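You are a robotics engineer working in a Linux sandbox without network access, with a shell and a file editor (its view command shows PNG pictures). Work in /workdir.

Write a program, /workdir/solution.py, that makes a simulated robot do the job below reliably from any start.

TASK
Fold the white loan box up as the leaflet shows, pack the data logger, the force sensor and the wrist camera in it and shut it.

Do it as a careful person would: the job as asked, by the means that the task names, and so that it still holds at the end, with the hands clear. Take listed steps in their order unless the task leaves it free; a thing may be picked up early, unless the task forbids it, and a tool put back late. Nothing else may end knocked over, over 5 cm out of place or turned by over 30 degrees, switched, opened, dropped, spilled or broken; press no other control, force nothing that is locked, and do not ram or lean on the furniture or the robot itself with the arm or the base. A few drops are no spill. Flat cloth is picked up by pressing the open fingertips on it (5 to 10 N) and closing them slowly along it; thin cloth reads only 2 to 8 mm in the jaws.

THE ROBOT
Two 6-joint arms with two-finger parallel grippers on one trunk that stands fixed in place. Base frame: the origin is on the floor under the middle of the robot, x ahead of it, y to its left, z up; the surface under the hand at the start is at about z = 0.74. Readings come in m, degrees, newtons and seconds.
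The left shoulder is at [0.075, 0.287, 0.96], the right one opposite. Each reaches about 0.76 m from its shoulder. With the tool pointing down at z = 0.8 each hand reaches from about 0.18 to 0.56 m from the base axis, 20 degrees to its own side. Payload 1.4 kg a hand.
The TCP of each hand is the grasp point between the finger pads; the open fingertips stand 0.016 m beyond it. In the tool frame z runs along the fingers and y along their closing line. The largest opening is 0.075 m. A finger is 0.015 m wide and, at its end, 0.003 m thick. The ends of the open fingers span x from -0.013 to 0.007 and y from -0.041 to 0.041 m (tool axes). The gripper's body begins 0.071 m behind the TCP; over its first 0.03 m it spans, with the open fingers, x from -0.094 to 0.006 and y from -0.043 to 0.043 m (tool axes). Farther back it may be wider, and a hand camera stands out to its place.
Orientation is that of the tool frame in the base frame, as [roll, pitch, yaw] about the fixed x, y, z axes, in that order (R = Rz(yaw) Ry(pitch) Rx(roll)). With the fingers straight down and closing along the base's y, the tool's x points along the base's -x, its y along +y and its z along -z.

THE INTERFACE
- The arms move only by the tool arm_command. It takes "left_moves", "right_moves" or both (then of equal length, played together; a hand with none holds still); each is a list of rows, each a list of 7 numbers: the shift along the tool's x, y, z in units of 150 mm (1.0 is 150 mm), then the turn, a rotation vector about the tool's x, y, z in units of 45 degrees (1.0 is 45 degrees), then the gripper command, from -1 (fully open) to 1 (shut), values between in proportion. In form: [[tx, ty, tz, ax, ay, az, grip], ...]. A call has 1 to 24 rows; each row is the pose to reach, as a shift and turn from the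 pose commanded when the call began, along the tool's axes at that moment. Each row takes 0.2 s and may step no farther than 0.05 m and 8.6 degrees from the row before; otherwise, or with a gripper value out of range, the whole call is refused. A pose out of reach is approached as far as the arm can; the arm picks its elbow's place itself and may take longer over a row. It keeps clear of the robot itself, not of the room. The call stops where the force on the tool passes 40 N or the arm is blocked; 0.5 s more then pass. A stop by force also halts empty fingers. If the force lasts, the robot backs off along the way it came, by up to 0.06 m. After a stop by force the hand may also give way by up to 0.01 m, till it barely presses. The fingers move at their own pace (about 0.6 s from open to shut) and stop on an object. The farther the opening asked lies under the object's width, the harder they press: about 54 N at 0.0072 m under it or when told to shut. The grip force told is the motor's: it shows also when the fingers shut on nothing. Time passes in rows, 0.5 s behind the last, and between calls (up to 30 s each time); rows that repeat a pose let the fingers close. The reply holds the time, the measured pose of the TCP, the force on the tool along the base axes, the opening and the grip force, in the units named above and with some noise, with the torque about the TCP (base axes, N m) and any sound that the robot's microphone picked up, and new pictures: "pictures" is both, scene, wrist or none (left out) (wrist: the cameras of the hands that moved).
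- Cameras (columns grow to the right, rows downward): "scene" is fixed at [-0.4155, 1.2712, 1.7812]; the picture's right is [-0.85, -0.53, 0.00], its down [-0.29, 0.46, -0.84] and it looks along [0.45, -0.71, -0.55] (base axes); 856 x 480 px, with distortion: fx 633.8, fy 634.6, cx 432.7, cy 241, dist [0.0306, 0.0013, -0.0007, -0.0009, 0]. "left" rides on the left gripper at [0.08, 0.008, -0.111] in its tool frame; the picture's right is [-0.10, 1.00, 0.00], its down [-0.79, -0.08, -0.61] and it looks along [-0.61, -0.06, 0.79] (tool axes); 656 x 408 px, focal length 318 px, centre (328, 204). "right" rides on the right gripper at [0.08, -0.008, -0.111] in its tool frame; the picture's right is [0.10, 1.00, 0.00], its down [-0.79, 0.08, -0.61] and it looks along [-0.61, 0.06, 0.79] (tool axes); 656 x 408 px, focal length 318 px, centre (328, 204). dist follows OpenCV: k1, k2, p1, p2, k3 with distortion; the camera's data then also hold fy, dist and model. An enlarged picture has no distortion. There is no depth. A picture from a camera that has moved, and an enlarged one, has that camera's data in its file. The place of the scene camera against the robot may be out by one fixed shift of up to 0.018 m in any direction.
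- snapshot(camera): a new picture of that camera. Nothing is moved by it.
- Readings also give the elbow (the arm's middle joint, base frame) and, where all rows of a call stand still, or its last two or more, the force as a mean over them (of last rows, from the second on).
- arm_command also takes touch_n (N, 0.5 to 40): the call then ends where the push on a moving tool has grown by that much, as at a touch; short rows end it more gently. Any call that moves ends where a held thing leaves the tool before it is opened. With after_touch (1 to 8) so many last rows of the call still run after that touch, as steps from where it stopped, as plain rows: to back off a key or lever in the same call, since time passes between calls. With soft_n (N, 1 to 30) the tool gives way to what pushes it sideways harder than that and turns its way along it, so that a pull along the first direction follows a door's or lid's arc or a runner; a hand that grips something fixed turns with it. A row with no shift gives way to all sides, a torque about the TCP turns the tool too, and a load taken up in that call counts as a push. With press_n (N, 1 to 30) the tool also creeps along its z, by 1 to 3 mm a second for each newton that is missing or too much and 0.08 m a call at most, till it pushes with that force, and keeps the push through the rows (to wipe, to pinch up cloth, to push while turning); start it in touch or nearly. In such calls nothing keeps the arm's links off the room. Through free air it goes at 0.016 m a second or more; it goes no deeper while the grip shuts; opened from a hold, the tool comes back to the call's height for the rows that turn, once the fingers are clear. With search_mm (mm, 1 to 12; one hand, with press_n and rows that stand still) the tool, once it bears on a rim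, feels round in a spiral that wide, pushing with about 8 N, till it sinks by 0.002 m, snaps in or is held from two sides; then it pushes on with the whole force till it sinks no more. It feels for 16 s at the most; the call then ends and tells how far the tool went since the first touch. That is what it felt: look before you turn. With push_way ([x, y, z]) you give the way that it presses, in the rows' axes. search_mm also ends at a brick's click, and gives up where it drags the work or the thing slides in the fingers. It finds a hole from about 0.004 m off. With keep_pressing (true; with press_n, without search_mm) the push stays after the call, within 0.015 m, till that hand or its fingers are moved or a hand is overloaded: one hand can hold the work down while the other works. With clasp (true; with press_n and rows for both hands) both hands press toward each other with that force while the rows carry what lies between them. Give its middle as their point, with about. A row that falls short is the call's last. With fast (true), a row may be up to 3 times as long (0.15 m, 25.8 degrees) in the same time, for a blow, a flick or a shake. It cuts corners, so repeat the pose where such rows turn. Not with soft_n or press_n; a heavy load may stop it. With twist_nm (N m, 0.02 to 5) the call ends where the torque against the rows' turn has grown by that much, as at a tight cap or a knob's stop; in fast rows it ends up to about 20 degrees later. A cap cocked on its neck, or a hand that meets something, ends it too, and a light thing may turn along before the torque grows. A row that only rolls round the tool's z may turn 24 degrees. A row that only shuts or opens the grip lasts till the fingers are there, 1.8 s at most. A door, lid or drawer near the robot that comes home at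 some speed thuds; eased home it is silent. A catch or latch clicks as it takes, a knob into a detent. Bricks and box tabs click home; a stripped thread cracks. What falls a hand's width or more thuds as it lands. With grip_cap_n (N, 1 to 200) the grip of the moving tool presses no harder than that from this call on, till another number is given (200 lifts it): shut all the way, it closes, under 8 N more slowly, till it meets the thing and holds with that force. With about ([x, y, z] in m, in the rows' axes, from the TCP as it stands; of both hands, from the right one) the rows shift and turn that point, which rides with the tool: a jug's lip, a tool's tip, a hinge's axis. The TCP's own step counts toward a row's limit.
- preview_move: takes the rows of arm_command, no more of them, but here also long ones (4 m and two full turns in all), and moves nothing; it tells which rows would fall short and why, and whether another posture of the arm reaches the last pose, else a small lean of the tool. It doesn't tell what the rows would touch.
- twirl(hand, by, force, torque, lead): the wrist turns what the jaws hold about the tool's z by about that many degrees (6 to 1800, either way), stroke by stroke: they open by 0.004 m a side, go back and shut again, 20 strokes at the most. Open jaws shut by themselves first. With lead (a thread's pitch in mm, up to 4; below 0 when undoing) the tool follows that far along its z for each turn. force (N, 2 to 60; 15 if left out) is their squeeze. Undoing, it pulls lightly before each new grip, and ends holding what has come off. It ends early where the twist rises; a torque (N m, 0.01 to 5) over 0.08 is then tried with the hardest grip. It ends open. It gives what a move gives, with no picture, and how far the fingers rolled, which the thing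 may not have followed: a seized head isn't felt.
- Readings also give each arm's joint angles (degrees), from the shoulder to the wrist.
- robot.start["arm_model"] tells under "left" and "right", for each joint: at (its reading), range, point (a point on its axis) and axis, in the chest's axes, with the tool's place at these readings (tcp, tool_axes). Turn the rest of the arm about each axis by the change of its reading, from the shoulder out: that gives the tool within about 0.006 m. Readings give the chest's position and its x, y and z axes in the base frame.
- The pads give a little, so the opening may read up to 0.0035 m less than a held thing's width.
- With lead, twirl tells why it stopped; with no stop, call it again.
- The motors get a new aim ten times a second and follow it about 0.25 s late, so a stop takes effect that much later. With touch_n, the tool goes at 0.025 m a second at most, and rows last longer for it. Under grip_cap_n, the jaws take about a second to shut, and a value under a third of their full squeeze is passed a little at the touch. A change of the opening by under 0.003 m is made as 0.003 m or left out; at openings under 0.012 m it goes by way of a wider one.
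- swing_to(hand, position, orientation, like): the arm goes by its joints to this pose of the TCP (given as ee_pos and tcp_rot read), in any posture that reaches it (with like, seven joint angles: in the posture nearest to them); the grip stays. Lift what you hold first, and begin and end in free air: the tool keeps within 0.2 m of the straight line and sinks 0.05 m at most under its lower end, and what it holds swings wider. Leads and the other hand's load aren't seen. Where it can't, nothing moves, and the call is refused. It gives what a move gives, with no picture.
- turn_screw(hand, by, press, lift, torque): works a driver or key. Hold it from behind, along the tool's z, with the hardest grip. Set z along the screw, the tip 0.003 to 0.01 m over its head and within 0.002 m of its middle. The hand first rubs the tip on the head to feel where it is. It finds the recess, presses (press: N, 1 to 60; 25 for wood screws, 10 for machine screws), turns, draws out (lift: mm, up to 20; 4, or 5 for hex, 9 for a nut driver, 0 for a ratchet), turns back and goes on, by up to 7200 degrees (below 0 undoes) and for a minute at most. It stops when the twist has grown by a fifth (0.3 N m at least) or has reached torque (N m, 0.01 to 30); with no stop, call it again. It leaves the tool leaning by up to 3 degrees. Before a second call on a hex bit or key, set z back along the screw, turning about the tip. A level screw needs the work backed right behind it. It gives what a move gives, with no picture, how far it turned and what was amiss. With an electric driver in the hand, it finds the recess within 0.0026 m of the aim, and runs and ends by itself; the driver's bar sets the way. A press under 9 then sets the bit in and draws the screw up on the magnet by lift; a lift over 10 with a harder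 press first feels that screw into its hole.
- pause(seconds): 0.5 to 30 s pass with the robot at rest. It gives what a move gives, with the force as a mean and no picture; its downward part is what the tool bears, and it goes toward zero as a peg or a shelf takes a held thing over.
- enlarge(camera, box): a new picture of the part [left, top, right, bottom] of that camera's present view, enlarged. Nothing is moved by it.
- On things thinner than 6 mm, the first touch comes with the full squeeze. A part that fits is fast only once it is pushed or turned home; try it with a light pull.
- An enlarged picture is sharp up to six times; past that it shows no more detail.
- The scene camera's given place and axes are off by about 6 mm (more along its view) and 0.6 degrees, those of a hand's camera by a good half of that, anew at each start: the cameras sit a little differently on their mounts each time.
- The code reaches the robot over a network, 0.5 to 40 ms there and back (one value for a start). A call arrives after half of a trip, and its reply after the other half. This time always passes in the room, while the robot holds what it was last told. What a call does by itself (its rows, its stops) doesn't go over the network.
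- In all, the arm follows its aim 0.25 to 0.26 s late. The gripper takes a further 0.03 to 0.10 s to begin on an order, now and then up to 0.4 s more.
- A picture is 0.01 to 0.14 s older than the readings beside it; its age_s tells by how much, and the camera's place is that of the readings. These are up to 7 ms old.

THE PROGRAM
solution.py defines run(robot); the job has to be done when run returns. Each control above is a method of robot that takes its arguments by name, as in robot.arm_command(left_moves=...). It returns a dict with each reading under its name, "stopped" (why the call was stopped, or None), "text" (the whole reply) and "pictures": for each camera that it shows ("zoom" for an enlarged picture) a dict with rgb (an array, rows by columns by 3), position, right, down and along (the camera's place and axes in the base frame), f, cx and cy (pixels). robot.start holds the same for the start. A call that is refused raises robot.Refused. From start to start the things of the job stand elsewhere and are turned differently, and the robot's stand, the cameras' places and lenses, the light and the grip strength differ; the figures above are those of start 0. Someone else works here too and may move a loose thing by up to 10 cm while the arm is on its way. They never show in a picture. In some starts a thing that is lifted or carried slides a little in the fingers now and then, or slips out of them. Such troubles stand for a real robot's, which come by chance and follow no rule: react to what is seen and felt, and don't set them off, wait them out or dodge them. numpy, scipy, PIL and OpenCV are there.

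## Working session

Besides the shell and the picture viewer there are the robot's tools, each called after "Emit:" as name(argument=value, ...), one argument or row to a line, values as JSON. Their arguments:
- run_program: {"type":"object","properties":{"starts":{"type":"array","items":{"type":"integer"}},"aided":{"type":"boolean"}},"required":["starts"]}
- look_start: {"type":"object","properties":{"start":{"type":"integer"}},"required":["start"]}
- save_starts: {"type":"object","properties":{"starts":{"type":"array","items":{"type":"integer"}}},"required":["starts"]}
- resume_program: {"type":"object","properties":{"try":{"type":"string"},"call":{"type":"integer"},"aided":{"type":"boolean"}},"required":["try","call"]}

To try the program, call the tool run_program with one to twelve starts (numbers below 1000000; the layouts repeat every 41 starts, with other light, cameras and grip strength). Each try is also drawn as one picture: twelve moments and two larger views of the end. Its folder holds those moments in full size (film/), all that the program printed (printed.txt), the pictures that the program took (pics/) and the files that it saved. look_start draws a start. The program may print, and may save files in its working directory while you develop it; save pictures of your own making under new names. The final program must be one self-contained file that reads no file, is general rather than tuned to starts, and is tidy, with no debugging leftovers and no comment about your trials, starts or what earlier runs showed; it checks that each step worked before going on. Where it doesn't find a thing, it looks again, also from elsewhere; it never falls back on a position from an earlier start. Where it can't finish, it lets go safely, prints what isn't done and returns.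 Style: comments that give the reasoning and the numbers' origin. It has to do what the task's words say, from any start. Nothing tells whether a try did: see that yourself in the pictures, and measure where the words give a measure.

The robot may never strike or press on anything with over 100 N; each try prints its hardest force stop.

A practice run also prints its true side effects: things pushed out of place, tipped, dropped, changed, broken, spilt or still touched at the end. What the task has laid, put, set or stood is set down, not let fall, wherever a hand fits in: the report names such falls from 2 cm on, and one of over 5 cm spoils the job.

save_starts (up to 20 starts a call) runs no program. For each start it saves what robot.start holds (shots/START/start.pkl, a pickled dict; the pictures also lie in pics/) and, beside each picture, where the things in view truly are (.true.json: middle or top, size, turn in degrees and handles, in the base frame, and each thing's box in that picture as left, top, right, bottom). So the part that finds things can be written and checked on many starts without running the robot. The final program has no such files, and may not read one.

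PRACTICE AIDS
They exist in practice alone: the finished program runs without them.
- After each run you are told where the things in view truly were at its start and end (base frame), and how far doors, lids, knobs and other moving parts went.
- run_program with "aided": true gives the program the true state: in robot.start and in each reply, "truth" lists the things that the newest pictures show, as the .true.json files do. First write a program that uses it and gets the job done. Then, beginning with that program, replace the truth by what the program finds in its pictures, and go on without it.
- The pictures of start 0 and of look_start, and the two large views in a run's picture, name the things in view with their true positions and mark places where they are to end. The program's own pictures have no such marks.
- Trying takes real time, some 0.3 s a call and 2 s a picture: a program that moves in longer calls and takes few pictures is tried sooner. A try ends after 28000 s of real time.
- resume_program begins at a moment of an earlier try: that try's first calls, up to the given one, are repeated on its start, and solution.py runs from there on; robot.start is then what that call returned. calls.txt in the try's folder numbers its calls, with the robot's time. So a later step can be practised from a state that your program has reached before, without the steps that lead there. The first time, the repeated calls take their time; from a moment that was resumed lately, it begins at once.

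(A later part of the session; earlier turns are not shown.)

```bash
cd /workdir; cat src/g_bench.py src/h_items.py
```

```text
# ---------------------------------------------------------------- knowing the bench

# Poses to calibrate in: turn of the camera toward the arm's own side, lean ahead, lean outward, height.
# The high ones pass over anything on the table, the low ones are like those used in folding.
HIGH_VIEWS = [(45, -10, 10, 200), (90, -8, 0, 190), (70, 8, -15, 150), (20, -20, -10, 200), (0, 0, 0, 180),
              (-30, -10, 25, 190)]
LOW_VIEWS = [(45, 0, 0, 150), (120, 0, 0, 90), (90, -35, 15, 100), (90, 0, 30, 80), (80, 25, 15, 90),
             (0, 15, 0, 90), (-50, 0, 10, 100), (0, -10, 45, 90)]
# From these the right camera sees all that the right hand can reach: x, y, azimuth and lean ahead.
LOOKOUTS = [(280, -300, 180, 0), (420, -200, 180, -10), (330, -150, 270, 0), (300, -150, 120, 0),
            (400, -60, 200, -10), (430, -330, 190, -10), (300, -30, 230, 0)]


class Bench(Rig):
    """What the robot knows of the table and the things on it, and how it finds that out."""

    def __init__(self, robot):
        super().__init__(robot)
        self.views = [View(arm, robot.start["pictures"][arm.name]) for arm in self.arms]
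        self.box, self.folds, self.items, self.surveys = None, {}, {}, []
        self.near_edge = self.right_edge = self.leaflet = None
        self.inside = []

    def view(self, arm):
        self.wait(0.5)  # till the arm stands quite still
        return View(arm, self.robot.snapshot(camera=arm.name)["pictures"][arm.name])

    def work_in(self, frame):
        self.left.frame = self.right.frame = frame

    def rest(self, *arms, apart=250):
        """Queue the way to where a hand is clear of the work and its camera looks at it."""
        for arm in arms:
            frame, arm.frame = arm.frame, WORLD
            arm.rise(80)
            arm.to((310, 50 + arm.side * apart, 180), stance(180 - 45 * arm.side), OPEN, step=35, swing=True)
            arm.frame = frame

    def find_blank(self):
        """Search all round for the flat blank, from further along the table if need be, and calibrate on it."""
        view = self.views[0]
        for apart in (250, 400, 100):
            sighting = Sighting(view, search([view], spot(420, 160), {}, 260, 180)[1])
            if sighting.good and self.box is None:
                self.box = spot(*sighting.frame().origin[:2], sighting.frame().yaw)
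                return self.survey(HIGH_VIEWS)
            self.box = None
            self.rest(self.right)
            self.rest(self.left, apart=apart)
            view = self.view(self.left)
        raise Trouble("the flat box is not seen")

    def survey(self, poses):
        """Calibrate both arms by looking at the flat blank from many sides."""
        views = []
        self.work_in(WORLD)
        for arm in self.arms:
            self.rest(self.other(arm), apart=380)
            self.play()
            target = self.box.world((0, 50, 0)) + 50 * arm.side * Y
            for azimuth, ahead, outward, height in poses:
                R = stance(180 - arm.side * azimuth, ahead, arm.side * outward)
                sight = R @ (-80, 0, 127)  # from the camera past the fingertips
                p = target - sight * height / -sight[2]
                p = vec(np.clip(p[0], 280, 390), arm.side * np.clip(arm.side * p[1], 20, 450), height)
                if arm.reaches(p, R):
                    arm.to(p, R, OPEN, step=35, swing=True)
                    views.append(self.view(arm))
                    arm.learn_friction()
        self.views += views
        self.calibrate_on(views)

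    def calibrate_on(self, views):
        """The second round starts from the first one's result, and so lays each outline more surely."""
        for span in (80, 0):
            sightings = [Sighting(view, search([view], self.box, {}, span, span / 8)[1]) for view in views]
            sightings = [sighting for sighting in sightings if sighting.good]
            if min(sum(sighting.view.arm is arm for sighting in sightings) for arm in self.arms) < 2:
                raise Trouble("the blank is not seen well enough to calibrate on")
            self.box = calibrate(self.arms, self.surveys + [sightings])
        self.surveys.append(sightings)

    def map_table(self):
        """Find the table's near and right edges, and the nearest thing that stands behind the work."""
        self.views += [self.look_out(*lookout) for lookout in LOOKOUTS[:3]]
        xs, ys = np.arange(150, 700, 5), np.arange(-560, 350, 5)
        grid = np.array([[(x, y, 0) for y in ys] for x in xs])
        green = np.max([sample(view.table, view.project(grid)) for view in self.views], 0) > 0.6
        self.near_edge = xs[np.argmax(green[:, ys > -300].mean(1) > 0.3)]
        self.right_edge = ys[np.argmax(green[(xs > self.near_edge) & (xs < 560)].mean(0) > 0.7)]
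        free = green | on_blank(self.box.local(grid.reshape(-1, 3)), 10).reshape(green.shape)
        behind = np.uint8(~free[xs > 440][:, ys > -60])
        taken = cv2.morphologyEx(behind, cv2.MORPH_OPEN, np.ones((11, 11)), borderValue=0)  # not the instruments
        self.leaflet = xs[xs > 440][taken.any(1)].min(initial=xs[-1])

    def look_out(self, x, y, azimuth, lean):
        self.right.frame = WORLD
        self.right.rise(80)
        self.right.to((x, y, 190), stance(azimuth, lean), OPEN, step=35, swing=True)
        return self.view(self.right)

    def spy(self, name, views):
        """Whether these views show the instrument on the table; notes its place if so."""
        matches = [(error, place) for error, place in (find_item(view, name) for view in views)
                   if error < 4 and np.all(place.origin[:2] > (self.near_edge, self.right_edge))
                   and np.all(place.origin[:2] < (850, 400))]
        if matches:
            self.items[name] = min(matches, key=lambda match: match[0])[1]
        return bool(matches)

    def look_for(self, name):
        if not any(self.spy(name, [self.look_out(*lookout)]) for lookout in LOOKOUTS):
            raise Trouble(f"the {name} is not seen")

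    def locate(self):
        """Take both hands off the work and measure the box anew; moves are then given in its frame."""
        for apart in (250, 350):
            self.rest(*self.arms, apart=apart)
            views = [self.view(arm) for arm in self.arms]
            for span, swing in ((24, 8), (130, 42)):
                guess = search(views, self.box, self.folds, span, swing)[1]
                fit = Fit(views, guess, self.folds, loose=list(self.folds))
                if fit.hits > 50 and fit.agreement > 0.88:
                    self.box = spot(*fit.frame.origin[:2], fit.frame.yaw)
                    self.work_in(self.box)
                    return fit.folds
        raise Trouble("the box is not seen in the shape that it should have")

    def slide_box(self, x, y, within=20):
        """Locate the box and, while it is out of place, drag it with a fingertip of each hand."""
        for drags in range(9):
            folds = self.locate()
            off = self.box.origin - (x, y, 0)
            if abs(off[0]) < within + drags and abs(off[1]) < 25 and abs(self.box.yaw) < 7:
                return folds
            # The blank sweeps the least room when it turns about v = 40.
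            swing, pivot = np.clip(-self.box.yaw, -45, 45), 40 * Y
            start, end = self.box.world(pivot), vec(x, y, 0) + pivot
            way = []
            for t in np.linspace(0, 1, int(max(norm(end - start) / 8, abs(swing) / 3)) + 2):
                R = turn(Z, self.box.yaw + t * swing)
                way.append(Frame(start + t * (end - start) - R @ pivot, R))
            across = 110 * way[len(way) // 2].R.T @ Y
            places = (150 * Y, -115 * Y) if abs(swing) < 45 else (pivot + across, pivot - across)
            holds = dict(zip(self.arms, places))
            if self.box.world(places[1])[1] > 130:  # too far over for the right hand
                holds = {self.left: 50 * Y}
            self.drag({arm: [frame.world(place + CARD * Z) for frame in way] for arm, place in holds.items()},
                      lambda arm: stance(180 - 40 * arm.side, 0, 15 * arm.side), 8)
        raise Trouble("the box does not slide into place")

    def drag(self, ways, stance_of, force):
        """Press on something and draw it along; the pads grip about four times as well as the table."""
        self.work_in(WORLD)
        for arm, way in ways.items():
            farthest = max(way, key=lambda p: norm(p - arm.shoulder))
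            self.press(arm, way[0], arm.leaning(farthest + 50 * Z, stance_of(arm)), force)
        self.play()
        for arm, way in ways.items():
            arm.accept()
            offset, run = arm.tip() - way[0], way[-1] - way[0]
            for p in way:
                arm.to(p + offset, push=force * (0.2 * run / max(norm(run), 20) - Z))
        self.play()
        for arm in ways:  # the soft arms lag behind: make that up, then leave straight upward
            arm.to(arm.goal()[0] + 0.7 * (arm.goal()[0] - arm.tip()) * (1, 1, 0), step=5)
        self.play()
        for arm in ways:
            arm.accept()
            arm.to(push=-force * Z)
            arm.rise(60)
        self.play()


# ---------------------------------------------------------------- moving the instruments

# Places in the box. They leave 15 mm along the walls for wings and flap, and room for a finger in between.
BERTHS = {"data logger": (-32, 30), "wrist camera": (-42, -29), "force sensor": (39, -6)}
GRIP_HEIGHT = 6.0


def squared(R):
    """The stance R, turned about the upright till the jaws close along y."""
    return turn(Z, 90 - np.degrees(np.arctan2(R[1, 1], R[0, 1]))) @ R


class Packer(Bench):
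    """Picks the instruments up and puts them down, always with the right hand."""

    def obstacles(self, name):
        """Points on the other instruments and on the box's walls, which a finger must not come down on."""
        points = [place.world(ITEMS[other][0] * scale) for other, place in self.items.items() if other != name
                  for scale in (1, (1, 0, 1), (0, 1, 1))]
        if self.folds:
            points.append(self.box.world(RIMS["base"][0]))
        return np.vstack(points)[:, :2]

    def grasp(self, name, berth):
        """The best stance to take an instrument in: square to its faces, upright, and clear of its neighbours."""
        place, period, arm = self.items[name], ITEMS[name][1], self.right
        p, obstacles, options = place.origin + GRIP_HEIGHT * Z, self.obstacles(name), []
        easiest = np.degrees(np.arctan2(*(arm.shoulder - p)[1::-1])) % 360
        for azimuth in easiest + np.arange(-105, 106, 3):
            skew = abs(wrap(azimuth - place.yaw, period)) if period > 15 else 0
            fingers = p[:2] + np.outer((-38, 38), cs(azimuth + 90))
            crowding = max(18 - np.linalg.norm(obstacles - fingers[:, None], axis=2).min(), 0)
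            options += [(skew + 0.6 * abs(lean) + 4 * crowding + abs(azimuth - easiest) / 15, azimuth, lean)
                        for lean in range(-30, 31, 5) if skew < 20]
        for _, azimuth, lean in sorted(options):
            R = stance(azimuth) @ turn(Y, lean)  # leant about the closing line, both tips are equally low
            delivers = berth is None or abs(lean) <= 20 and arm.reaches(self.box.world((*berth, 80)),
                                                                        self.box.R @ squared(R))
            if delivers and arm.reaches(p, R, 68) and arm.reaches(p + 74 * Z, R, 68):
                return R
        return None

    def approach(self, name, berth):
        """Hover over an instrument till a look from there confirms its place: it may have been moved."""
        arm = self.right
        for _ in range(8):
            arm.frame, place = WORLD, self.items[name]
            R = self.grasp(name, berth)
            inward = (arm.shoulder - place.origin) * (1, 1, 0)
            beyond, inward = norm(inward) - 500, inward / norm(inward)
            azimuth = np.degrees(np.arctan2(inward[1], inward[0])) % 360
            if R is None:
                arm.hover(place.origin + max(beyond, 80) * inward, stance(azimuth, *15 * inward[:2]), OPEN, 100)
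            else:
                arm.rise(80)
                arm.to(place.origin + 70 * Z, R, OPEN, step=35, swing=True)
            if not self.spy(name, [self.view(arm)]):
                self.look_for(name)
            elif norm(self.items[name].origin - place.origin) < 15:
                if R is not None and self.grasp(name, berth) is not None:
                    return self.grasp(name, berth)
                # Too far off to grip. With its camera to the side the hand can lean further, and draw it nearer.
                top = self.items[name].origin + 20 * Z + 6 * inward
                way = [top + s * inward for s in np.arange(0, np.clip(beyond, 40, 100), 8)]
                self.drag({arm: way}, lambda _: stance(azimuth + 80), 5)
                self.items[name] = spot(*way[-1][:2], self.items[name].yaw)
        raise Trouble(f"the {name} cannot be got at")

    def take(self, name, berth=None):
        """Grip an instrument with 25 N. Returns the stance that holds it level with the camera at azimuth 180."""
        arm, R = self.right, self.approach(name, berth)
        p = self.items[name].origin + GRIP_HEIGHT * Z
        arm.to(p + 60 * Z, R, swing=True)
        arm.to(p + 22 * Z)
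        self.play()
        arm.to(p, step=5)
        self.play()
        if arm.tip()[2] > GRIP_HEIGHT + 8:
            raise Trouble(f"a finger has landed on something beside the {name}")
        self.grip(arm, name, width=(34, 58), grip_cap_n=25)
        return squared(R)

    def put(self, name, p, R, height):
        """Carry what is held no higher than need be, and open only when it stands."""
        arm = self.right
        arm.rise(height)
        arm.to((p[0], p[1], height), R, step=25, swing=True)
        self.play()
        if arm.opening < 30:
            raise Trouble(f"the {name} has slipped out")
        arm.to(p + 20 * Z)
        arm.to(p + (GRIP_HEIGHT - 1) * Z, push=-Z, step=5)
        self.play()
        self.items[name] = spot(*arm.frame.world(p)[:2], Frame(p, arm.frame.R @ R).yaw)
        self.release(arm, arm.opening + 12, 80)
        self.play()

    def clear_room(self):
        """The front wall and the hand that folds it need the table up to y = -220: set the instruments aside."""
        for name in ITEMS:
            if name not in self.items and not self.spy(name, self.views):
                self.look_for(name)
        arm, y = self.right, max(-320, self.right_edge + 55)
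        for name in sorted(ITEMS, key=lambda name: norm(self.items[name].origin - arm.shoulder)):
            if self.items[name].origin[1] < max(y + 15, -275) and self.items[name].origin[0] < 560:
                continue
            R = self.take(name)
            others = [place.origin for other, place in self.items.items() if other != name]
            places = [vec(x, row, 0) for x in range(self.near_edge + 55, 551, 10) for row in (y, y - 80)
                      if row >= self.right_edge + 55 and arm.reaches((x, row, 0), R) and arm.reaches((x, row, 80), R)]
            self.put(name, min(places, default=self.items[name].origin,
                               key=lambda p: abs(p[0] - 290) - p[1] - 20 * min(95, *(norm(p - o) for o in others))),
                     R, 45)

    def packed(self):
        """The instruments that a look from above shows inside the box, clear of where wings and flap go."""
        self.right.frame = self.box
        self.right.hover((-30, 0), stance(180), OPEN, 100)
        view = self.view(self.right)
        return [name for name in ITEMS if self.spy(name, [view]) and np.all(
            np.abs(self.box.local(self.items[name].world(ITEMS[name][0]))[:, :2] - (0, 6)) < (75, 68))]

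    def pack(self):
        if any(norm(place.origin - self.box.origin) < 120 for place in self.items.values()):
            self.inside = self.packed()
        for name, berth in BERTHS.items():
            if name not in self.inside:
                R = self.take(name, berth)
                self.right.frame = self.box
                self.put(name, vec(*berth, CARD), R, 72)
        self.inside = self.packed()
        if len(self.inside) < len(ITEMS):
            raise Trouble(f"only these are seen in their places: {self.inside}")
```

```bash
cd /workdir; cat src/i_fold.py
```

```text
# ---------------------------------------------------------------- folding

# Card springs back. A crease that is held for some seconds keeps about half of its angle, and only one that
# is bent to its limit, near 140 degrees, stays at a right angle. So walls, ears and wings are overfolded.
SET_TIME = 7.0
SIDES = {1: "far", -1: "near"}


class Folder(Packer):
    """The steps of the leaflet. Places are in the box's frame: u away from the robot, v toward the lid."""

    def usual_x(self):
        """Both hands reach every part of a box that lies here; it may hang over the table's edge a little."""
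        return max(min(370, self.leaflet - 140), self.near_edge + 55)

    def overfold(self, outward, angle):
        """Roll the left hand, which grips an upright panel, inward about the panel's crease, and back."""
        arm, axis = self.left, np.cross(outward, Z)
        crease = arm.goal()[0] * (1, 1, 0) + CARD / 2 * Z
        angle = arm.roll(crease, axis, angle, push=-2 * Z)
        self.wait(SET_TIME)
        if arm.opening < 0.8:
            raise Trouble("the card has slipped out of the jaws")
        arm.roll(crease, axis, -angle, push=0 * Z)

    def start_far_side(self):
        """Flat card gives no hold. So pin the far side, and tip the rest up by its near edge, on a pad's friction."""
        # The finger has to come down either squarely on the table or clear of its edge.
        x = np.clip(self.leaflet - 160, 352, self.usual_x())
        if self.near_edge + 105 < x < self.near_edge + 168:
            x = self.near_edge + (168 if self.near_edge < 250 else 105)
        self.slide_box(x, 75, within=8)
        left, right = self.arms
        self.press(right, (115, -55, CARD), stance(270, -8, -35), 16)
        self.play()

        def at_edge(angle, out, up):
            """The outer finger's pad faces the cut edge; it leans only part of the way with the card."""
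            lean, (c, s) = turn(Y, min(0.7 * angle - 6, 16)), cs(angle)
            edge = vec(SIDE, 42, up) + (2 * SIDE + WALL + out) * vec(-c, 0, s)
            return edge + lean @ X * OPEN / 2, lean @ stance(90, 0, 20)

        def bear(push):
            left.accept()
            left.to(push=push)
            self.play()

        left.hover(*at_edge(0, 8, 0), OPEN, 60)
        left.to(*at_edge(0, 8, 10))
        self.play()
        left.to(*at_edge(0, 7, -2), step=4)
        self.play()
        bear(-8 * Z)
        for lift in (-2, 0, 2, 4, 6):  # ease off till the fingertip slides in to the edge
            height = left.tip()[2]
            bear(vec(4.5, 0, lift))
            if lift >= 0 and left.tip()[2] > height + 0.8:
                break
        bear(vec(1.5, 0, -12))  # and down past it again
        bear(vec(4, 0, -6))
        left.accept()
        found = left.tip() - at_edge(0, 0, 0)[0]

        def tip_to(angles, force):
            for angle in angles:
                left.to(*at_edge(angle, -found[0], found[2] + 1), push=turn(Y, angle) @ (force, 0, 0.7), step=40)

        tip_to((1, 3, *range(6, 55, 6)), 4.5)
        self.wait(4)
        tip_to(range(47, 11, -7), 3.5)
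        right.rise(60)  # held flat any longer, the crease would lose its bend again
        self.play()
        left.to(left.goal()[0] - 10 * X, push=0 * Z, step=4)

    def raise_side(self, way, angle):
        """Push the edge of a side that stands at `angle` inward with one open finger, then grip and overfold it."""
        left, right = self.arms
        outward, crease, name = way * X, vec(way * SIDE, 50, 0), SIDES[way] + " side"
        under = min(WALL * cs(angle)[1] - CARD, 24)  # how far the fingertip reaches below the edge
        self.press(right, (-25 * way, -50, CARD), stance(230, -3, -32), 18)
        self.play()

        def at_edge(now, out=0):
            (c, s), done = cs(now), (now - angle) / (70 - angle)
            gap, lean = min(WALL * c + 25 + 2 * out, OPEN), turn(Y, 5 * way * (1 - done))
            edge = crease + (WALL * c + CARD / 2 * s + out) * outward + (WALL * s - under - 2 * done) * Z
            return edge - lean @ outward * gap / 2, lean @ stance(90, 0, 39 - 4 * way), gap

        left.hover(*at_edge(angle, 8), 75)
        left.to(*at_edge(angle, 8), step=8)
        self.play()
        left.to(*at_edge(angle), push=-4 * outward)
        self.brace(left)
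        self.play()
        for now in np.linspace(angle, 70, 4)[1:]:
            left.to(*at_edge(now), step=6)
            self.insist(left, cs(now)[0] * Z - cs(now)[1] * outward, 8)
        self.grip(left, name, crease + (WALL - under - 2) * Z)
        left.to(push=0 * Z)
        right.rise(30)
        self.play()
        left.accept()
        right.hover((0, -200), stance(230, 0, -25), 0, 80)
        self.play()
        self.folds[name] = 82
        self.overfold(outward, 52)
        self.release(left, 40, 80)

    def fold_far_side(self):
        self.folds.setdefault("far side", 0)
        for _ in range(4):
            if self.folds["far side"] < 25:
                self.start_far_side()
            self.folds["far side"] = max(self.folds["far side"], 10)
            angle = self.slide_box(min(self.box.origin[0], self.leaflet - 178), 75)["far side"]
            if angle > 7:
                return self.raise_side(1, min(angle, 60))
        raise Trouble("the far side does not start to bend")

    def fold_near_side(self):
        """The far side is now a handle: with the near side pinned, tip the box about the near crease."""
        left, right = self.arms
        self.folds.setdefault("near side", 0)
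        if self.slide_box(max(380, self.near_edge + 135), 55, within=12)["near side"] < 12:
            self.press(right, (-112, -55, CARD), stance(265, 2, -30), 14)
            self.play()
            left.hover((90, 50), left.leaning(vec(90, 50, 75), stance(90, 0, 40)), 45, 75)
            left.to((90, 50, 32))
            self.grip(left, "far side", (SIDE, 50, 32))
            crease = left.goal()[0] * (1, 1, 0) + (-2 * SIDE, 0, CARD / 2)
            tipped = -left.roll(crease, Y, -60)
            self.wait(6)
            left.roll(crease, Y, tipped - 25)
            self.play()
            right.rise(60)
            self.play()
            left.roll(crease, Y, 25)
            self.release(left, 40, 80)
        self.folds["near side"] = 22
        self.raise_side(-1, np.clip(self.slide_box(self.usual_x() + 5, 65)["near side"], 10, 60))

    def fold_ear(self, way, end):
        """Grip the ear and twist it about its upright crease, while the other hand holds the far end down."""
        self.slide_box(self.usual_x() - 5, 45)
        arm = self.left if end > 0 else self.right
        name, spin = f"{SIDES[way]} {'back' if end > 0 else 'front'} ear", way * end
        self.press(self.other(arm), (0, -120 if end > 0 else 160, CARD), stance(180 + 50 * end, 0, -28 * end), 12)
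        # Taken at 30 degrees already, the ear leaves the wrist a twist that is within its range.
        crease, azimuth = vec(way * 89, end * 78.3, 0), 90 * end + 30 * spin
        p = crease + vec(*45 * vec(*cs(azimuth)), 33)
        R = stance(180 + wrap(azimuth + 55 * spin, 180) - 55 * spin)
        arm.hover(p + 12 * way * X, arm.leaning(p + (12 * way, 0, 37), R), 55, 70)
        arm.to(p + 12 * way * X, R)
        self.grip(arm, name, p)
        self.folds[name] = 80
        arm.roll(crease, spin * Z, 115)
        self.wait(SET_TIME)
        if arm.opening < 0.8:
            raise Trouble(f"the {name} has slipped out of the jaws")
        arm.roll(crease, spin * Z, -55)
        self.release(arm, 30, 75)

    def fold_front(self):
        """Raise the front wall with one finger, roll it over the ears with the other and squeeze it shut."""
        left, right = self.arms
        self.slide_box(self.usual_x(), 70)
        left.hover((92, 48), stance(90, 0, 30), 45, 80)
        left.to((92, 48, 22))
        self.grip(left, "far side", (88, 48, 22))
        p, R = left.goal()
        left.to(p + 45 * Z, turn(X, -4) @ R)  # lifts the box, so that a finger fits under its front
        self.play()
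        right.hover((0, -215), turn(X, 55) @ stance(180, -10), 0, 50)
        right.to((0, -215, 10))
        right.to((0, -163, 10))
        self.play()
        left.to(p, R, step=8)
        left.to(push=-14 * Z)
        self.play()

        def lead(place, lean, gap, push):
            """Puts the leading finger's tip at (v, z)."""
            right.to(vec(0, *(place - gap / 2 * vec(*cs(lean)))), turn(X, lean) @ stance(180, -10), gap,
                     vec(0, *push), step=8)

        for angle in range(15, 91, 5):
            c, s = cs(angle)
            lead(vec(-END - 86 * c - 4 * s, CARD / 2 + 86 * s - 4 * c), 55 - angle / 18,
                 np.interp(angle, (60, 90), (0, 45)), (3 * s, 3 * c))
            if angle % 45 == 0:
                self.brace(right)
                self.play()
        self.folds.update(front=90, top=80, inner=100)
        self.clicks = 0
        for angle in range(10, 141, 10):  # the trailing finger keeps the wall upright, at v = -86
            (c, s), lean = cs(angle), np.interp(angle, (0, 70, 90, 135, 160), (50, 40, 30, 5, 0))
            place = vec(-END, 50.7) + 6.7 * vec(*cs(90 - angle / 2)) + 30 * vec(s, c) + 2.5 * vec(-c, s)
            lead(place, lean, (place[0] + 86) / cs(lean)[0] if angle >= 70 else 46, (max(7 * c, 4), -8 * s))
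            if angle % 30 == 0:
                self.brace(right)
                self.insist(right, vec(0, max(c, 0), -s) / norm((max(c, 0), s)), 14)
        right.to((0, -72, 17), stance(180, -10), 27, vec(0, 3, -6), step=5)
        self.play()
        right.to((0, -78, 17), gap=7, push=0 * Z)
        self.brace(right)
        self.release(left, 40, 80)
        self.rest(left)
        self.click_tabs(18)

    def click_tabs(self, tilt):
        """Tilting the squeezed double wall inward shears the inner wall down, which drives its tabs home."""
        self.play()
        self.right.accept()
        p, R = self.right.goal()
        self.right.to(p - tilt * Y, turn(X, -tilt) @ R, push=-7 * Z)
        self.play()
        self.release(self.right, 25, 0)
        self.right.to(p + 5 * Z, R, 50)

    def seat_front(self):
        """Both tabs have to be heard. Then a push on the wall's top sinks them fully."""
        right = self.right
        for tilt in (18, 22, 26):
            if self.clicks < 2:
                self.locate()
                right.hover((0, -78), stance(180, -10), 40, 65)
                right.to((0, -78, 18))
                self.play()
                right.to(gap=7)
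                self.click_tabs(tilt)
        if self.clicks < 2:
            raise Trouble("the tabs have not clicked into their slots")
        self.folds.update({name: 89 for name in self.folds if "side" in name or "front" in name})
        self.press_front()

    def press_front(self):
        self.locate()
        self.press(self.right, (0, -76, 52), stance(260, 0, -5), 24)
        self.play()

    def hold_front(self, lean, goal):
        """Take the box by its front wall; the hand's pose is returned as it will be with the box at `goal`."""
        self.locate()
        self.right.hover((0, -78), stance(180, lean), 40, 75)
        self.right.to((0, -78, 18))
        self.grip(self.right, "front wall", width=(6, 12))
        pose = self.right.goal()
        self.work_in(goal)
        self.box = goal
        return pose

    def pinch_up(self, name, box_at, tilt, crease, R, lean):
        """The right hand tilts the box till a flat panel points up, into the left hand's jaws. As both come
        down again the panel stays upright, and so is folded. box_at(angle) is the tilted box's frame."""
        left, right = self.arms
        p, held = self.held
        outward = vec(*PANELS[name][1], 0) / norm(PANELS[name][1])
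        axis = np.cross(Z, outward)
        for angle in np.linspace(6, tilt, int(tilt / 6)):
            right.to(box_at(angle).world(p), box_at(angle).R @ held, step=20)
        jaws = Frame(box_at(tilt).world(crease) - 11 * Z, turn(axis, lean))  # the lid sags by 11 mm
        left.to(jaws.world(55 * Z) + 25 * Z, jaws.R @ R, OPEN, step=35, swing=True)
        self.play()
        left.to(jaws.world(55 * Z))
        left.to(jaws.world(12 * outward + 16 * Z))
        try:
            self.grip(left, name, jaws.world(16 * Z))
            for part in np.linspace(1, 0, 12)[1:]:
                upright = turn(axis, part * lean)
                right.to(box_at(part * tilt).world(p), box_at(part * tilt).R @ held, step=40)
                left.to(box_at(part * tilt).world(crease) + 23 * upright @ Z, upright @ R, step=40)
        except Trouble:  # the box is put down in any case
            self.release(left, OPEN, 200)
            right.to(p, held)
            self.play()
            raise
        left.to(push=-3 * Z)
        self.release(right, 40, 75)
        self.play()
        left.accept()

    def fold_wing(self, way):
        # Leaning away from the robot costs reach, so the two wings differ in how the tilt is shared out.
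        hand_lean, lowest, tilt, lean = (8, 90, 55, 0) if way > 0 else (-28, 124, 40, 15)
        name = SIDES[way] + " wing"
        self.held = self.hold_front(hand_lean, spot(max(self.usual_x() - 11 + 11 * way, 346), -15 + 25 * way))
        self.pinch_up(name, lambda a: Frame(vec(a / 2, 0, lowest * cs(a)[1] + min(a, 8)), turn(Y, -way * a)),
                      tilt, vec(way * WING, 222, CARD / 2), stance(90, 0, 34), lean)
        self.folds[name] = 86
        self.overfold(way * X, 58)
        self.release(self.left, 40, 80)

    def fold_flap(self):
        """The flap is left to spring back some way: that is what will keep it tight against the front wall."""
        foot = vec(0, -83, 0)
        self.held = self.hold_front(0, spot(max(self.usual_x() + 5, self.near_edge + 105), 20))
        self.pinch_up("flap", lambda a: Frame(foot - turn(X, a) @ foot + min(a, 6) * Z, turn(X, a)),
                      25, vec(-35, 284, CARD / 2), stance(180, -20), 35)
        self.folds["flap"] = 53
        self.overfold(Y, 15)
        self.release(self.left, 60, 80)

    def behind_lid(self, slope, along):
        """(v, z) on the lid's outside, when it has turned by `slope`. The back wall takes 77 % of that turn."""
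        hinge = vec(END, CARD / 2) + WALL * vec(*cs(min(90, 0.77 * slope)))
        return hinge + along * vec(*cs(slope)) + CARD * vec(*cs(slope - 90))

    def push_lid(self, slopes, force=None):
        """Queue the left hand's way: one finger turns the lid, and late on the other keeps the back wall up."""
        for slope in slopes:
            place = self.behind_lid(slope, np.interp(slope, (55, 110), (125, 58)))
            span = np.interp(slope, (80, 120), (1, OPEN)) * vec(*cs(-58)) if slope <= 120 else vec(85, 36) - place
            gap, lean = min(norm(span), OPEN), np.degrees(np.arctan2(span[1], span[0]))
            self.left.to(vec(0, *(place + gap / 2 * span / norm(span))),
                         turn(X, lean) @ stance(180, np.interp(slope, (20, 120), (-28, -10))), gap,
                         (force or np.interp(slope, (20, 110), (0.5, 3))) * vec(0, *cs(slope + 90)), step=14)

    def lift_lid(self, start):
        """With the front wall held down, bring a finger under the lid and raise it till the back wall stands."""
        for slopes in np.array_split(np.arange(start, 121, 5), 3):
            self.push_lid(slopes)
            self.brace(self.left)
            self.play()

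    def stand_back_wall(self):
        left, right = self.arms
        self.locate()
        right.hover((0, -78), stance(180), 40, 75)
        right.to((0, -78, 18))
        self.grip(right, "front wall", width=(6, 12))
        p, R = right.goal()
        right.to(p + 5 * Z, turn(X, 8) @ R)  # lifts the lid's end, so that a finger fits under it
        left.to((0, 350, 90), turn(X, -58) @ stance(180, -32), 0, step=35, swing=True)
        left.to((0, 350, 15))
        left.to((0, 255, 15))
        self.play()
        right.to(p, R)
        self.release(right, 40, 75)
        self.press(right, (0, -68, 51), stance(180, 0, -50), 10)
        self.play()
        self.lift_lid(10)
        self.folds.update(back=42, lid=12)
        self.wait(SET_TIME)
        self.push_lid(range(115, 34, -5), 0.1)
        self.brace(left)
        left.to(left.goal()[0] + 90 * Y, step=25)
        self.play()

    def shut(self):
        left, right = self.arms
        self.press_front()
        self.press(right, (0, -68, 51), stance(180, 0, -50), 10)
        left.to((0, 330, 80), turn(X, -58) @ stance(180, -28), 0, step=35, swing=True)
        self.play()
        self.lift_lid(30)
        self.push_lid(range(130, 151, 5))
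        self.play()
        right.rise(58)
        right.to((0, -125, 62))
        right.to((0, -125, 125))

        def on_flap(slope, fold, out=2):
            """A point on the flap's outside, 26 mm from its crease."""
            return vec(0, *(vec(END, 50.7) + LID * vec(*cs(slope)) + 26 * vec(*cs(slope + fold))
                            + out * vec(*cs(slope + fold - 90))))

        right.to(on_flap(148, 53, 20))
        right.to(on_flap(148, 53), step=5)
        self.play()
        # Lid and finger give way, so the flap has to be aimed at 125 degrees to clear the wall at about 105.
        for slope, fold in np.linspace((148, 53), (155, 125), 7):
            right.to(on_flap(slope, fold), push=-4 * vec(0, *cs(slope)), step=5)
        self.play()
        for slope, fold in np.linspace((158, 124), (170, 120), 5):
            right.to(on_flap(slope, fold), step=20)
            self.push_lid([slope])
        self.play()
        self.push_lid([172], 5)
        self.play()
        right.to(push=0 * Z)
        right.to(right.goal()[0] + (0, -30, 3), step=6)
        self.play()
        self.push_lid([176, 180], 6)
        self.wait(SET_TIME)
        left.to(push=0 * Z)
        left.to(left.goal()[0] + (0, 15, 10))
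        left.to(left.goal()[0] + (0, 80, 60), step=25)
        self.folds.update(back=90, lid=90, flap=90)
        self.wait(3)
        folds = self.locate()
        if folds["back"] + folds["lid"] < 176:
            raise Trouble("the lid stands open")

    def let_go(self):
        """After trouble: take the strain off, put down what is held, open the jaws and get clear."""
        self.work_in(WORLD)
        for arm in self.arms:
            self.regain(arm)
        for arm in self.arms:
            try:
                if arm.gap == 0 and arm.opening > 30:
                    arm.to(arm.tip() * (1, 1, 0) + 9 * Z, step=5)
                self.release(arm, min(arm.opening + 30, OPEN), 80)
                arm.to(arm.goal()[0] + 60 * arm.side * Y, step=20)
                self.play()
            except Trouble as trouble:
                print(f"While letting go: {trouble}")
                arm.lost = True
            if arm.lost:
                self.regain(arm)

    def refine(self):
        self.slide_box(min(self.usual_x(), self.leaflet - 165), 75)
        self.survey(LOW_VIEWS)


def steps(job):
    return [("find the box", job.find_blank), ("look over the table", job.map_table),
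            ("make room", job.clear_room), ("lay the box straight", job.refine),
            ("fold the far side", job.fold_far_side), ("fold the near side", job.fold_near_side),
            *[("fold the ears", partial(job.fold_ear, way, end)) for end in (-1, 1) for way in SIDES],
            ("roll the front wall", job.fold_front), ("seat its tabs", job.seat_front),
            *[("fold the wings", partial(job.fold_wing, way)) for way in (-1, 1)],
            ("fold the flap", job.fold_flap), ("stand the back wall up", job.stand_back_wall),
            ("pack the instruments", job.pack), ("shut the box", job.shut)]


def work(job, todo):
    for arm in job.arms:
        job.regain(arm)
    for index, (what, step) in enumerate(todo):
        for _ in range(4):
            try:
                step()
                job.play()
                break
            except Trouble as trouble:
                print(f"Could not {what}: {trouble}")
                job.let_go()
        else:
            print("Not done: " + ", ".join(dict.fromkeys(what for what, _ in todo[index:])))
            return
    print("The box is folded, packed and shut.")


def run(robot):
    job = Folder(robot)
    work(job, steps(job))
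```

```bash
cd /workdir; cat dev/rec.py dev/mk.py dev/lib.py dev/t7.py; ls runs | tail -5; nproc; free -g
```

```text
# ---- development only: recorder
import pickle,traceback,builtins
np.set_printoptions(precision=1,suppress=True,linewidth=200)
class Rec:
    def __init__(s,robot): s.r=robot;s.start=robot.start;s.Refused=robot.Refused;s.log=[];s.T={};s.job=None;s.old={};s.f=open('trace.txt','w');s.add('start',robot.start,True)
    def add(s,n,r,keep=False):
        s.T.update({t['name'].replace('white loan box','').strip():t for t in r.get('truth',[])})
        j=s.job;st=[f for f in traceback.extract_stack() if 'solution' in f.filename and f.name not in('run','f','add','play','wait','<module>','<genexpr>','<listcomp>')]
        s.log.append((n,dict(r,where=[f.name for f in st],state=j and state(j),pictures={c:{k:v for k,v in p.items() if keep or k!='rgb'} for c,p in (r.get('pictures') or {}).items()})))
        if not j or 'clock' not in r or n=='pause' and st[-1].name in('view','grip'): return
        t='%d t%.0f %s'%(len(s.log)-1+CALL,r['clock'],'/'.join(f.name for f in st[-2:]))
        for a in j.arms:
            if a.name+'_moves' in s.k and st[-1].name!='view':
                a.read(r);t+=' %s%s e%s F%s o%.1f'%(a.name[0],a.tip().round(),(a.tip()-a.goal()[0]).round() if not a.rows else '',(a.force@a.frame.R).round(),a.opening)
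        if '' in s.T and j.box:
            b=s.T[''];t+=' |%s %.0f/%.0f '%(j.box.local(np.array(b['centre'])*1000-TABLE).round(),b['yaw']-j.box.yaw,b['tilt'])
        now={''.join(w[0] for w in n.split()):round(v['now']) for n,v in s.T.items() if 'now' in v}
        ch={k:v for k,v in now.items() if abs(v-s.old.get(k,0))>1};s.old.update(ch);t+=' '.join('%s=%d'%kv for kv in sorted(ch.items()))
        if r.get('heard'):t+=' HEARD '+str(r['heard'])
        if r['stopped'] or 'out of reach' in r['text']:t+=' STOP '+str(r['stopped'])+str([l for l in r['text'].split('\n') if 'reach' in l])
        print(' '.join(t.replace('. ',' ').replace('.]',']').replace('-0 ','0 ').replace('-0]','0]').split()).replace('[ ','['),file=s.f,flush=True)
    def __getattr__(s,n):
        def f(**k): s.k=k;r=getattr(s.r,n)(**k);s.add(n,r);return r
        return f
    def save(s): pickle.dump(s.log,open('log.pkl','wb'))
def state(j):
    xy=lambda f:f and [float(v) for v in(*f.origin[:2],f.yaw)]
    return dict(box=xy(j.box),items={n:xy(f) for n,f in j.items.items()},arms=[(a.errors.tolist(),a.friction_scale.tolist()) for a in j.arms],
                plain=dict(folds={k:float(v) for k,v in j.folds.items()},inside=list(j.inside),clicks=j.clicks,**{k:getattr(j,k) and int(getattr(j,k)) for k in('near_edge','right_edge','leaflet')}))
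def run(robot):
    global print
    if STATE: robot.start['pictures']={c:robot.snapshot(camera=c)['pictures'][c] for c in('left','right')}
    robot=Rec(robot);job=robot.job=Folder(robot)
    def print(*a,**k):
        builtins.print(*a,**k)
        if not k:builtins.print('#####',*a,file=robot.f)
    init=Fit.__init__
    def fit(s,views,*a,**k):
        init(s,views,*a,**k)
        if len(views)>1:print('   fit',s.hits,'%.2f'%s.agreement,s.frame.origin.round(),'%.0f'%s.frame.yaw,*['%s=%.0f'%(''.join(w[0] for w in n.split()) if ' ' in n else n,v) for n,v in s.folds.items() if abs(v-s.given.get(n,0))>2],file=robot.f)
    Fit.__init__=fit
    if STATE:
        job.box=spot(*STATE['box']);job.items={n:spot(*v) for n,v in STATE['items'].items()};job.__dict__.update(STATE['plain']);job.views=[]
        for a,(e,f) in zip(job.arms,STATE['arms']):a.calibrate(np.array(e));a.friction_scale=np.array(f);a.gap=a.opening
    try: work(job,steps(job)[FIRST:LAST])
    finally: robot.save()
# mk.py [first last [run call]] -> dev build of solution.py
import sys,glob,pickle
a=sys.argv[1:]+['0','99'][len(sys.argv)-1:];st=None;call=0
if len(a)>2:
    d=glob.glob('/workdir/runs/'+a[2]+'*')[0];call=int(a[3]);off=int([l for l in open(d+'/solution.py') if l.startswith('CALL=')][0][5:])
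    st=pickle.load(open(d+'/log.pkl','rb'))[call-off][1]['state'];call+=2
open('/workdir/solution.py','w').write(''.join(open(f).read() for f in sorted(glob.glob('/workdir/src/*.py')))+'\nFIRST,LAST,STATE=%s,%s,%r\nCALL=%d\n'%(a[0],a[1],st,call)+open('/workdir/dev/rec.py').read())
import glob,pickle,json,time,sys
for f in sorted(glob.glob('/workdir/src/*.py')): exec(compile(open(f).read(),f,'exec'))
np.set_printoptions(precision=1,suppress=True,linewidth=200)
TRUE=[spot(o[0]*1000,o[1]*1000,np.degrees(y)) for o,y in (pickle.load(open('/workdir/dev/trueposes.pkl','rb'))[i] for i in range(41))]
def arms(): return [Arm(h,vec(60,y,220)) for h,y in(('left',300),('right',-300))]
def draw(v,frame,folds={},text=''):
    im=np.ascontiguousarray(np.uint8(v.rgb.clip(0,255))[...,::-1]);fr=panel_frames(frame,folds);k,n=v.silhouette(fr)
    if len(k):
        px=v.project(edge_points(fr,v.camera().origin)[k]);e,ok=v.find_edges(px,n,2)
        for p,o in zip(px,ok): cv2.circle(im,tuple(int(c) for c in (p*16).round()),28,(255,0,0) if o else (0,0,255),-1,cv2.LINE_AA,4)
    cv2.putText(im,text,(5,400),0,.9,(0,255,255),2);return im
def montage(ims,cols=4,w=400):
    ims=[cv2.resize(i,(w,w*i.shape[0]//i.shape[1]),interpolation=cv2.INTER_AREA) for i in ims];ims+=[0*ims[0]]*(-len(ims)%cols)
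    cv2.imwrite('/tmp/m.png',np.vstack([np.hstack(ims[i:i+cols]) for i in range(0,len(ims),cols)]))
def load(run,A=None):
    "views of a run, with .n (call number), .truth"
    d=glob.glob('/workdir/runs/'+run)[0];log=pickle.load(open(d+'/log.pkl','rb'));A=A or arms();V=[];T={}
    files=[f for f in sorted(glob.glob(d+'/pics/*.png'),key=lambda f:int(f.split('/')[-1].split('_')[0])) if '/000_' not in f]
    for n,r in log:
        T=dict(T,**{t['name'].replace('white loan box','').strip():t for t in r.get('truth',[])})
        if 'left_ee_pos' in r:
            for a in A:a.read(r)
        for c,p in sorted(r['pictures'].items()):
            k=0
            if 'rgb' not in p: f=files.pop(0);p['rgb']=cv2.imread(f)[...,::-1];k=int(f.split('/')[-1].split('_')[0])
            if c in('left','right'): v=View(A[c=='right'],p);v.n=k;v.truth=T;v.opening=v.arm.opening;v.where=r.get('where',[]);v.state=r.get('state');V.append(v)
    return A,V
def bench(A,V):
    b=Bench.__new__(Bench);b.arms=A;b.left,b.right=A;b.surveys=[];b.views=V
    f=Sighting(V[0],search(V[:1],spot(420,160),{},230,180)[1]).frame();b.box=spot(*f.origin[:2],f.yaw);return b
def bgr(v): return np.ascontiguousarray(np.uint8(v.rgb.clip(0,255))[...,::-1])
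def crop(v,c,half,size): return cv2.resize(cv2.getRectSubPix(bgr(v),(2*half,2*half),tuple(map(float,c))),(size,size),interpolation=cv2.INTER_CUBIC)
def use(v,A):
    for a,(e,f) in zip(A,v.state['arms']):a.calibrate(np.array(e))
def truebox(v):
    t=v.truth[''];f=spot(t['centre'][0]*1000,t['centre'][1]*1000,t['yaw'])
    m={'front wall':'front','wall top':'top','inner wall':'inner','back wall':'back','lid flap':'flap'}
    return f,{m.get(n,n.replace('right','far').replace('left','near').replace('lid wing','wing')):t['now'] for n,t in v.truth.items() if 'now' in t}
def pairs(V): return [(a,b) for a,b in zip(V,V[1:]) if 'locate' in a.where and a.arm.side>0]
exec(open('/workdir/dev/lib.py').read())
ims=[]
for run in('062_start7','062_start23'):
    A,V=load(run);P=pairs(V)[-1];use(P[0],A)
    for a in A: e=a.errors;print('  ',np.degrees(e[:6]),e[6:9],np.degrees(e[9:12]),e[12:15],np.degrees(e[15:]))
    f,fo=truebox(P[0]);fo={'far side':fo['far side']}
    for vs in(P,P[:1],P[1:]):F=Fit(vs,f,fo);print(F.hits,f.local(F.frame.origin))
    F=Fit(P,f,fo);ims+=[draw(v,F.frame,fo)*np.uint8(1)//np.uint8(2-v.clear)[...,None] for v in P]
montage(ims,2,656)
061_start2
061_start3
061_start38
062_start23
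062_start7
2
               total        used        free      shared  buff/cache   available
Mem:               3           0           3           0           0           3
Swap:              0           0           0
```

```bash
cd /workdir; rm -f /tmp/m.png; python3 dev/t7.py; cat runs/062_start7/trace.txt | cut -c1-190
```

```text
   [ 0.5 -0.3  0.5  0.1  0.9  0.2] [-1.2 -2.5 -5. ] [ 0.2 -0.6 -0.2] [ 2.8 -1.8 -1.6] [ 0.1 -0.3  0.1]
   [ 0.2 -0.5  1.4  0.9  1.7  2.8] [ 1.2  2.5 -1.5] [-0.4 -0.6  0.1] [-1.8 -1.3  1. ] [0.1 0.  0.1]
57 [-5.3 -1.6 -0.2]
45 [-3.6 -1.5  0.1]
43 [-5.9 -6.  -0.1]
   [ 0.2 -0.3  0.6 -0.5 -1.7 -3.9] [-3.8 -4.1 -3.6] [ 0.4 -0.5 -0.1] [ 1.9 -1.3 -4.8] [-0.2 -0.   0.1]
   [-0.6 -0.5  1.3  3.1  0.8  1.2] [ 3.8  4.1 -3.4] [-0.5 -0.6 -0.2] [-1.7 -2.4 -0.4] [-0.   0.2  0.1]
166 [-7.7 -3.9 -0.4]
114 [-7.  -3.7 -0.1]
91 [-8.3 -8.6 -0.2]
1 t1 regain
2 t2 regain
3 t6 find_blank/survey r[308 -328 179] e[-2 2 -1] F[2 0 0] o75.0 |[1 4 1] -0/0
4 t8 survey/view |[1 4 1] -0/0
7 t11 survey/view |[1 4 1] -0/0
10 t14 survey/view |[1 4 1] -0/0
13 t17 survey/view |[1 4 1] -0/0
16 t20 survey/view |[1 4 1] -0/0
19 t23 survey/view |[1 4 1] -0/0
22 t27 find_blank/survey l[308 428 180] e[-2 -2 0] F[-3 -1 -1] o75.0 |[1 4 1] -0/0
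23 t29 survey/view |[1 4 1] -0/0
26 t32 survey/view |[1 4 1] -0/0
29 t36 survey/view |[1 4 1] -0/0
32 t39 survey/view |[1 4 1] -0/0
35 t42 survey/view |[1 4 1] -0/0
38 t49 look_out/view |[2 1 1] -0/0
41 t52 look_out/view |[2 1 1] -0/0
44 t57 look_out/view |[2 1 1] -0/0
47 t62 approach/view |[2 1 1] -0/0
50 t64 clear_room/take r[461 -227 27] e[-2 -1 -1] F[-1 0 1] o75.0 |[2 1 1] -0/0
51 t66 clear_room/take r[461 -226 6] e[-2 0 0] F[0 0 2] o75.0 |[2 1 1] -0/0
52 t68 take/grip r[461 -226 4] e[-2 0 -2] F[-1 -1 2] o50.8 |[2 1 1] -0/0
54 t72 clear_room/put r[311 -320 43] e[-4 0 -2] F[2 1 -2] o50.8 |[2 1 1] -0/0
55 t74 clear_room/put r[313 -319 3] e[-2 1 -2] F[0 -1 0] o50.8 |[2 1 1] -0/0
56 t74 put/release r[314 -319 2] e[-1 1 -3] F[-1 0 2] o50.8 |[2 1 1] -0/0
57 t75 put/release r[314 -319 2] e[-1 1 -3] F[0 1 0] o62.8 |[2 1 1] -0/0
58 t77 clear_room/put r[317 -320 80] e[2 0 0] F[0 0 -1] o62.8 |[2 1 1] -0/0
59 t80 approach/view |[2 1 1] -0/0
62 t82 clear_room/take r[399 -46 27] e[-5 3 -1] F[-1 0 1] o74.8 |[2 1 1] -0/0
63 t84 clear_room/take r[400 -45 5] e[-4 4 -1] F[-1 -1 1] o74.8 |[2 1 1] -0/0
64 t86 take/grip r[401 -45 3] e[-3 3 -3] F[0 0 2] o41.6 |[2 1 1] -0/0
66 t91 clear_room/put r[412 -322 40] e[-3 -2 -5] F[4 0 -2] o41.6 |[2 1 1] -0/0
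67 t93 clear_room/put r[414 -322 4] e[-1 -2 -1] F[0 -1 3] o41.6 |[2 1 1] -0/0
68 t93 put/release r[414 -322 4] e[-1 -2 -1] F[-1 -1 4] o41.6 |[2 1 1] -0/0
69 t95 put/release r[413 -322 4] e[-2 -2 -1] F[0 0 0] o53.6 |[2 1 1] -0/0
70 t97 clear_room/put r[417 -322 79] e[2 -2 -1] F[0 0 -1] o53.6 |[2 1 1] -0/0
71 t100 approach/view |[2 1 1] -0/0
74 t102 clear_room/take r[546 -29 24] e[-3 -1 -4] F[0 1 1] o72.6 |[2 1 1] -0/0
75 t104 clear_room/take r[547 -27 5] e[-2 1 -1] F[0 0 2] o72.6 |[2 1 1] -0/0
76 t106 take/grip r[549 -26 4] e[0 2 -2] F[2 2 5] o43.6 |[2 1 1] -0/0
78 t111 clear_room/put r[507 -321 39] e[-8 -1 -6] F[2 0 -1] o43.6 |[2 1 1] -0/0
79 t113 clear_room/put r[510 -320 3] e[-5 0 -2] F[-1 0 2] o43.6 |[2 1 1] -0/0
80 t113 put/release r[511 -319 3] e[-4 1 -2] F[0 1 2] o43.6 |[2 1 1] -0/0
81 t114 put/release r[513 -320 4] e[-2 0 -1] F[-1 1 1] o55.6 |[2 1 1] -0/0
82 t116 clear_room/put r[519 -320 80] e[4 0 0] F[1 0 -2] o55.6 |[2 1 1] -0/0
83 t118 locate/view |[2 1 1] -0/0
   fit 55 0.98 [414. 226.  -0.] 22
88 t126 slide_box/drag l[357 366 1] e[-1 1 -1] F[1 0 8] o0.0 r[453 119 3] e[-4 -1 1] F[0 -1 14] o0.0 |[4 3 1] 0/0
89 t130 slide_box/drag l[368 239 0] e[-1 13 0] F[-2 4 10] o0.0 r[356 -36 2] e[-10 5 -1] F[0 3 7] o0.0 |[-71 -102 2] -15/0
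90 t131 slide_box/drag l[369 233 0] e[-1 16 -1] F[-1 6 10] o0.0 r[363 -40 2] e[-10 4 -2] F[-2 1 8] o0.0 |[-72 -107 2] -15/0
91 t133 slide_box/drag l[372 234 58] e[3 2 -2] F[0 0 -1] o0.0 r[366 -36 62] e[3 4 2] F[-1 0 -2] o0.0 |[-72 -107 2] -15/0
92 t136 locate/view |[-72 -107 2] -15/0
   fit 4 0.44 [389. 207.  -0.] 27
   fit 72 0.99 [383.  97.  -0.] 7
97 t140 refine/survey r[309 -331 180] e[-1 -1 0] F[2 0 1] o74.8 |[4 2 2] 0/0
98 t141 survey/view |[4 2 2] 0/0
101 t144 survey/view |[4 2 2] 0/0
104 t148 survey/view |[4 2 2] 0/0
107 t150 survey/view |[4 2 2] 0/0
110 t155 survey/view |[4 2 2] 0/0
113 t158 survey/view |[4 2 2] 0/0
116 t163 refine/survey l[308 429 178] e[-2 -1 -2] F[1 -1 -1] o75.0 |[4 2 2] 0/0
117 t166 survey/view |[4 2 2] 0/0
120 t169 survey/view |[4 2 2] 0/0
123 t172 survey/view |[4 2 2] 0/0
126 t177 survey/view |[4 2 2] 0/0
129 t180 survey/view |[4 2 2] 0/0
132 t189 locate/view |[5 3 2] 1/0
   fit 85 0.99 [381.  95.  -0.] 6
137 t196 slide_box/drag l[363 242 0] e[-2 -2 -2] F[0 1 9] o0.0 r[392 -21 2] e[-3 -1 0] F[0 -1 11] o0.0 |[6 4 1] 1/0
138 t197 slide_box/drag l[363 231 0] e[-1 8 0] F[-2 4 9] o0.0 r[374 -34 3] e[11 7 1] F[4 3 7] o0.0 |[-2 -5 2] -2/0
139 t198 slide_box/drag l[363 228 0] e[0 10 0] F[-2 5 10] o0.0 r[367 -38 3] e[13 8 1] F[4 2 6] o0.0 |[-5 -8 2] -3/0
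140 t200 slide_box/drag l[367 229 58] e[3 1 -2] F[0 -1 0] o0.0 r[372 -37 62] e[5 1 2] F[0 0 -1] o0.0 |[-5 -8 2] -3/0
141 t202 locate/view |[-5 -8 2] -3/0
   fit 67 0.99 [371.  85.  -0.] 3
146 t210 fold_far_side/start_far_side r[112 -56 2] e F[-2 -3 19] o0.0 |[7 2 2] 0/0
147 t211 fold_far_side/start_far_side r[109 -57 -1] e[-6 -2 -3] F[0 -2 22] o0.0 |[7 2 2] 0/0
148 t214 fold_far_side/start_far_side l[-111 45 13] e[-5 3 -1] F[0 0 2] o75.0 |[7 2 2] 0/0
149 t215 fold_far_side/start_far_side l[-107 43 2] e[-2 1 0] F[0 0 1] o75.0 |[7 2 2] 0/0
150 t216 start_far_side/bear l[-114 49 -2] e[-7 7 -4] F[1 0 2] o75.0 |[7 2 2] 0/0
151 t217 start_far_side/bear l[-96 45 2] e[18 -4 4] F[-1 1 0] o75.0 |[7 2 2] 0/0
152 t218 start_far_side/bear l[-93 45 3] e[3 0 1] F[-4 0 -1] o75.0 |[7 2 2] 0/0
153 t219 start_far_side/bear l[-102 54 -4] e[-9 9 -7] F[0 -1 2] o75.0 |[7 2 2] 0/0
154 t220 start_far_side/bear l[-94 55 -3] e[8 1 1] F[-3 0 0] o75.0 |[7 2 2] 0/0
155 t223 fold_far_side/start_far_side l[-15 51 157] e[-10 9 -3] F[-7 1 2] o75.0 |[38 1 70] 2/49 bw=12 fw=3 ls=7 rfe=2 rs=48
156 t228 fold_far_side/start_far_side |[38 1 70] 2/49
157 t230 fold_far_side/start_far_side l[-64 37 41] e[25 -5 3] F[1 0 0] o75.0 r[120 -55 62] e[5 0 2] F[0 0 0] o0.0 |[19 1 2] 0/0 bw=0 fw=0 ls=1 rs=19
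158 t233 locate/view |[19 1 2] 0/0
   fit 59 0.98 [385.  85.  -0.] 3 fs=12
163 t241 fold_far_side/raise_side r[-30 -54 0] e[-5 -4 -2] F[0 -3 23] o0.0 |[5 2 1] 0/0
164 t245 fold_far_side/raise_side l[102 51 6] e[-3 1 0] F[-1 1 3] o74.8 |[5 2 1] 0/0
165 t246 fold_far_side/raise_side l[94 51 7] e[-5 1 1] F[6 0 2] o75.0 r[-26 -54 2] e[-1 -4 0] F[-3 -3 24] o0.0 |[5 2 1] 0/0
166 t248 raise_side/insist l[93 51 17] e[-3 1 -3] F[6 0 0] o66.2 |[5 2 1] 0/0 rs=34
167 t249 raise_side/insist l[88 52 26] e[-2 2 -5] F[7 1 -1] o56.8 |[4 2 1] 0/0 rs=50
168 t250 raise_side/insist l[81 52 33] e[-2 2 -4] F[6 1 -2] o42.8 |[4 2 1] 1/0 rs=69
169 t250 raise_side/grip l[84 52 36] e[-2 2 -4] F[1 -1 0] o2.0 |[4 2 2] 1/0 rs=90
171 t253 fold_far_side/raise_side l[86 53 37] e[3 0 0] F[0 -1 -1] o2.0 r[-23 -48 32] e[2 2 2] F[0 1 -1] o0.0 |[3 3 2] 1/0
172 t256 fold_far_side/raise_side r[2 -200 78] e[2 0 -2] F[2 2 -1] o0.0 |[3 3 2] 1/0
173 t259 raise_side/overfold l[56 54 22] e[-2 1 -1] F[-1 1 7] o2.0 |[1 4 2] 0/0 rbe=-4 rfe=-3 rs=140
174 t267 raise_side/overfold |[1 4 2] 0/0 rbe=-9 rfe=-9
175 t270 raise_side/release l[91 52 37] e[5 -1 1] F[-3 0 0] o2.0 |[9 -1 2] 1/0 rbe=-1 rfe=-1 rs=91
176 t271 raise_side/release l[85 53 36] e[-2 0 0] F[-4 0 1] o40.0 |[3 1 2] 1/0 rs=83
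```

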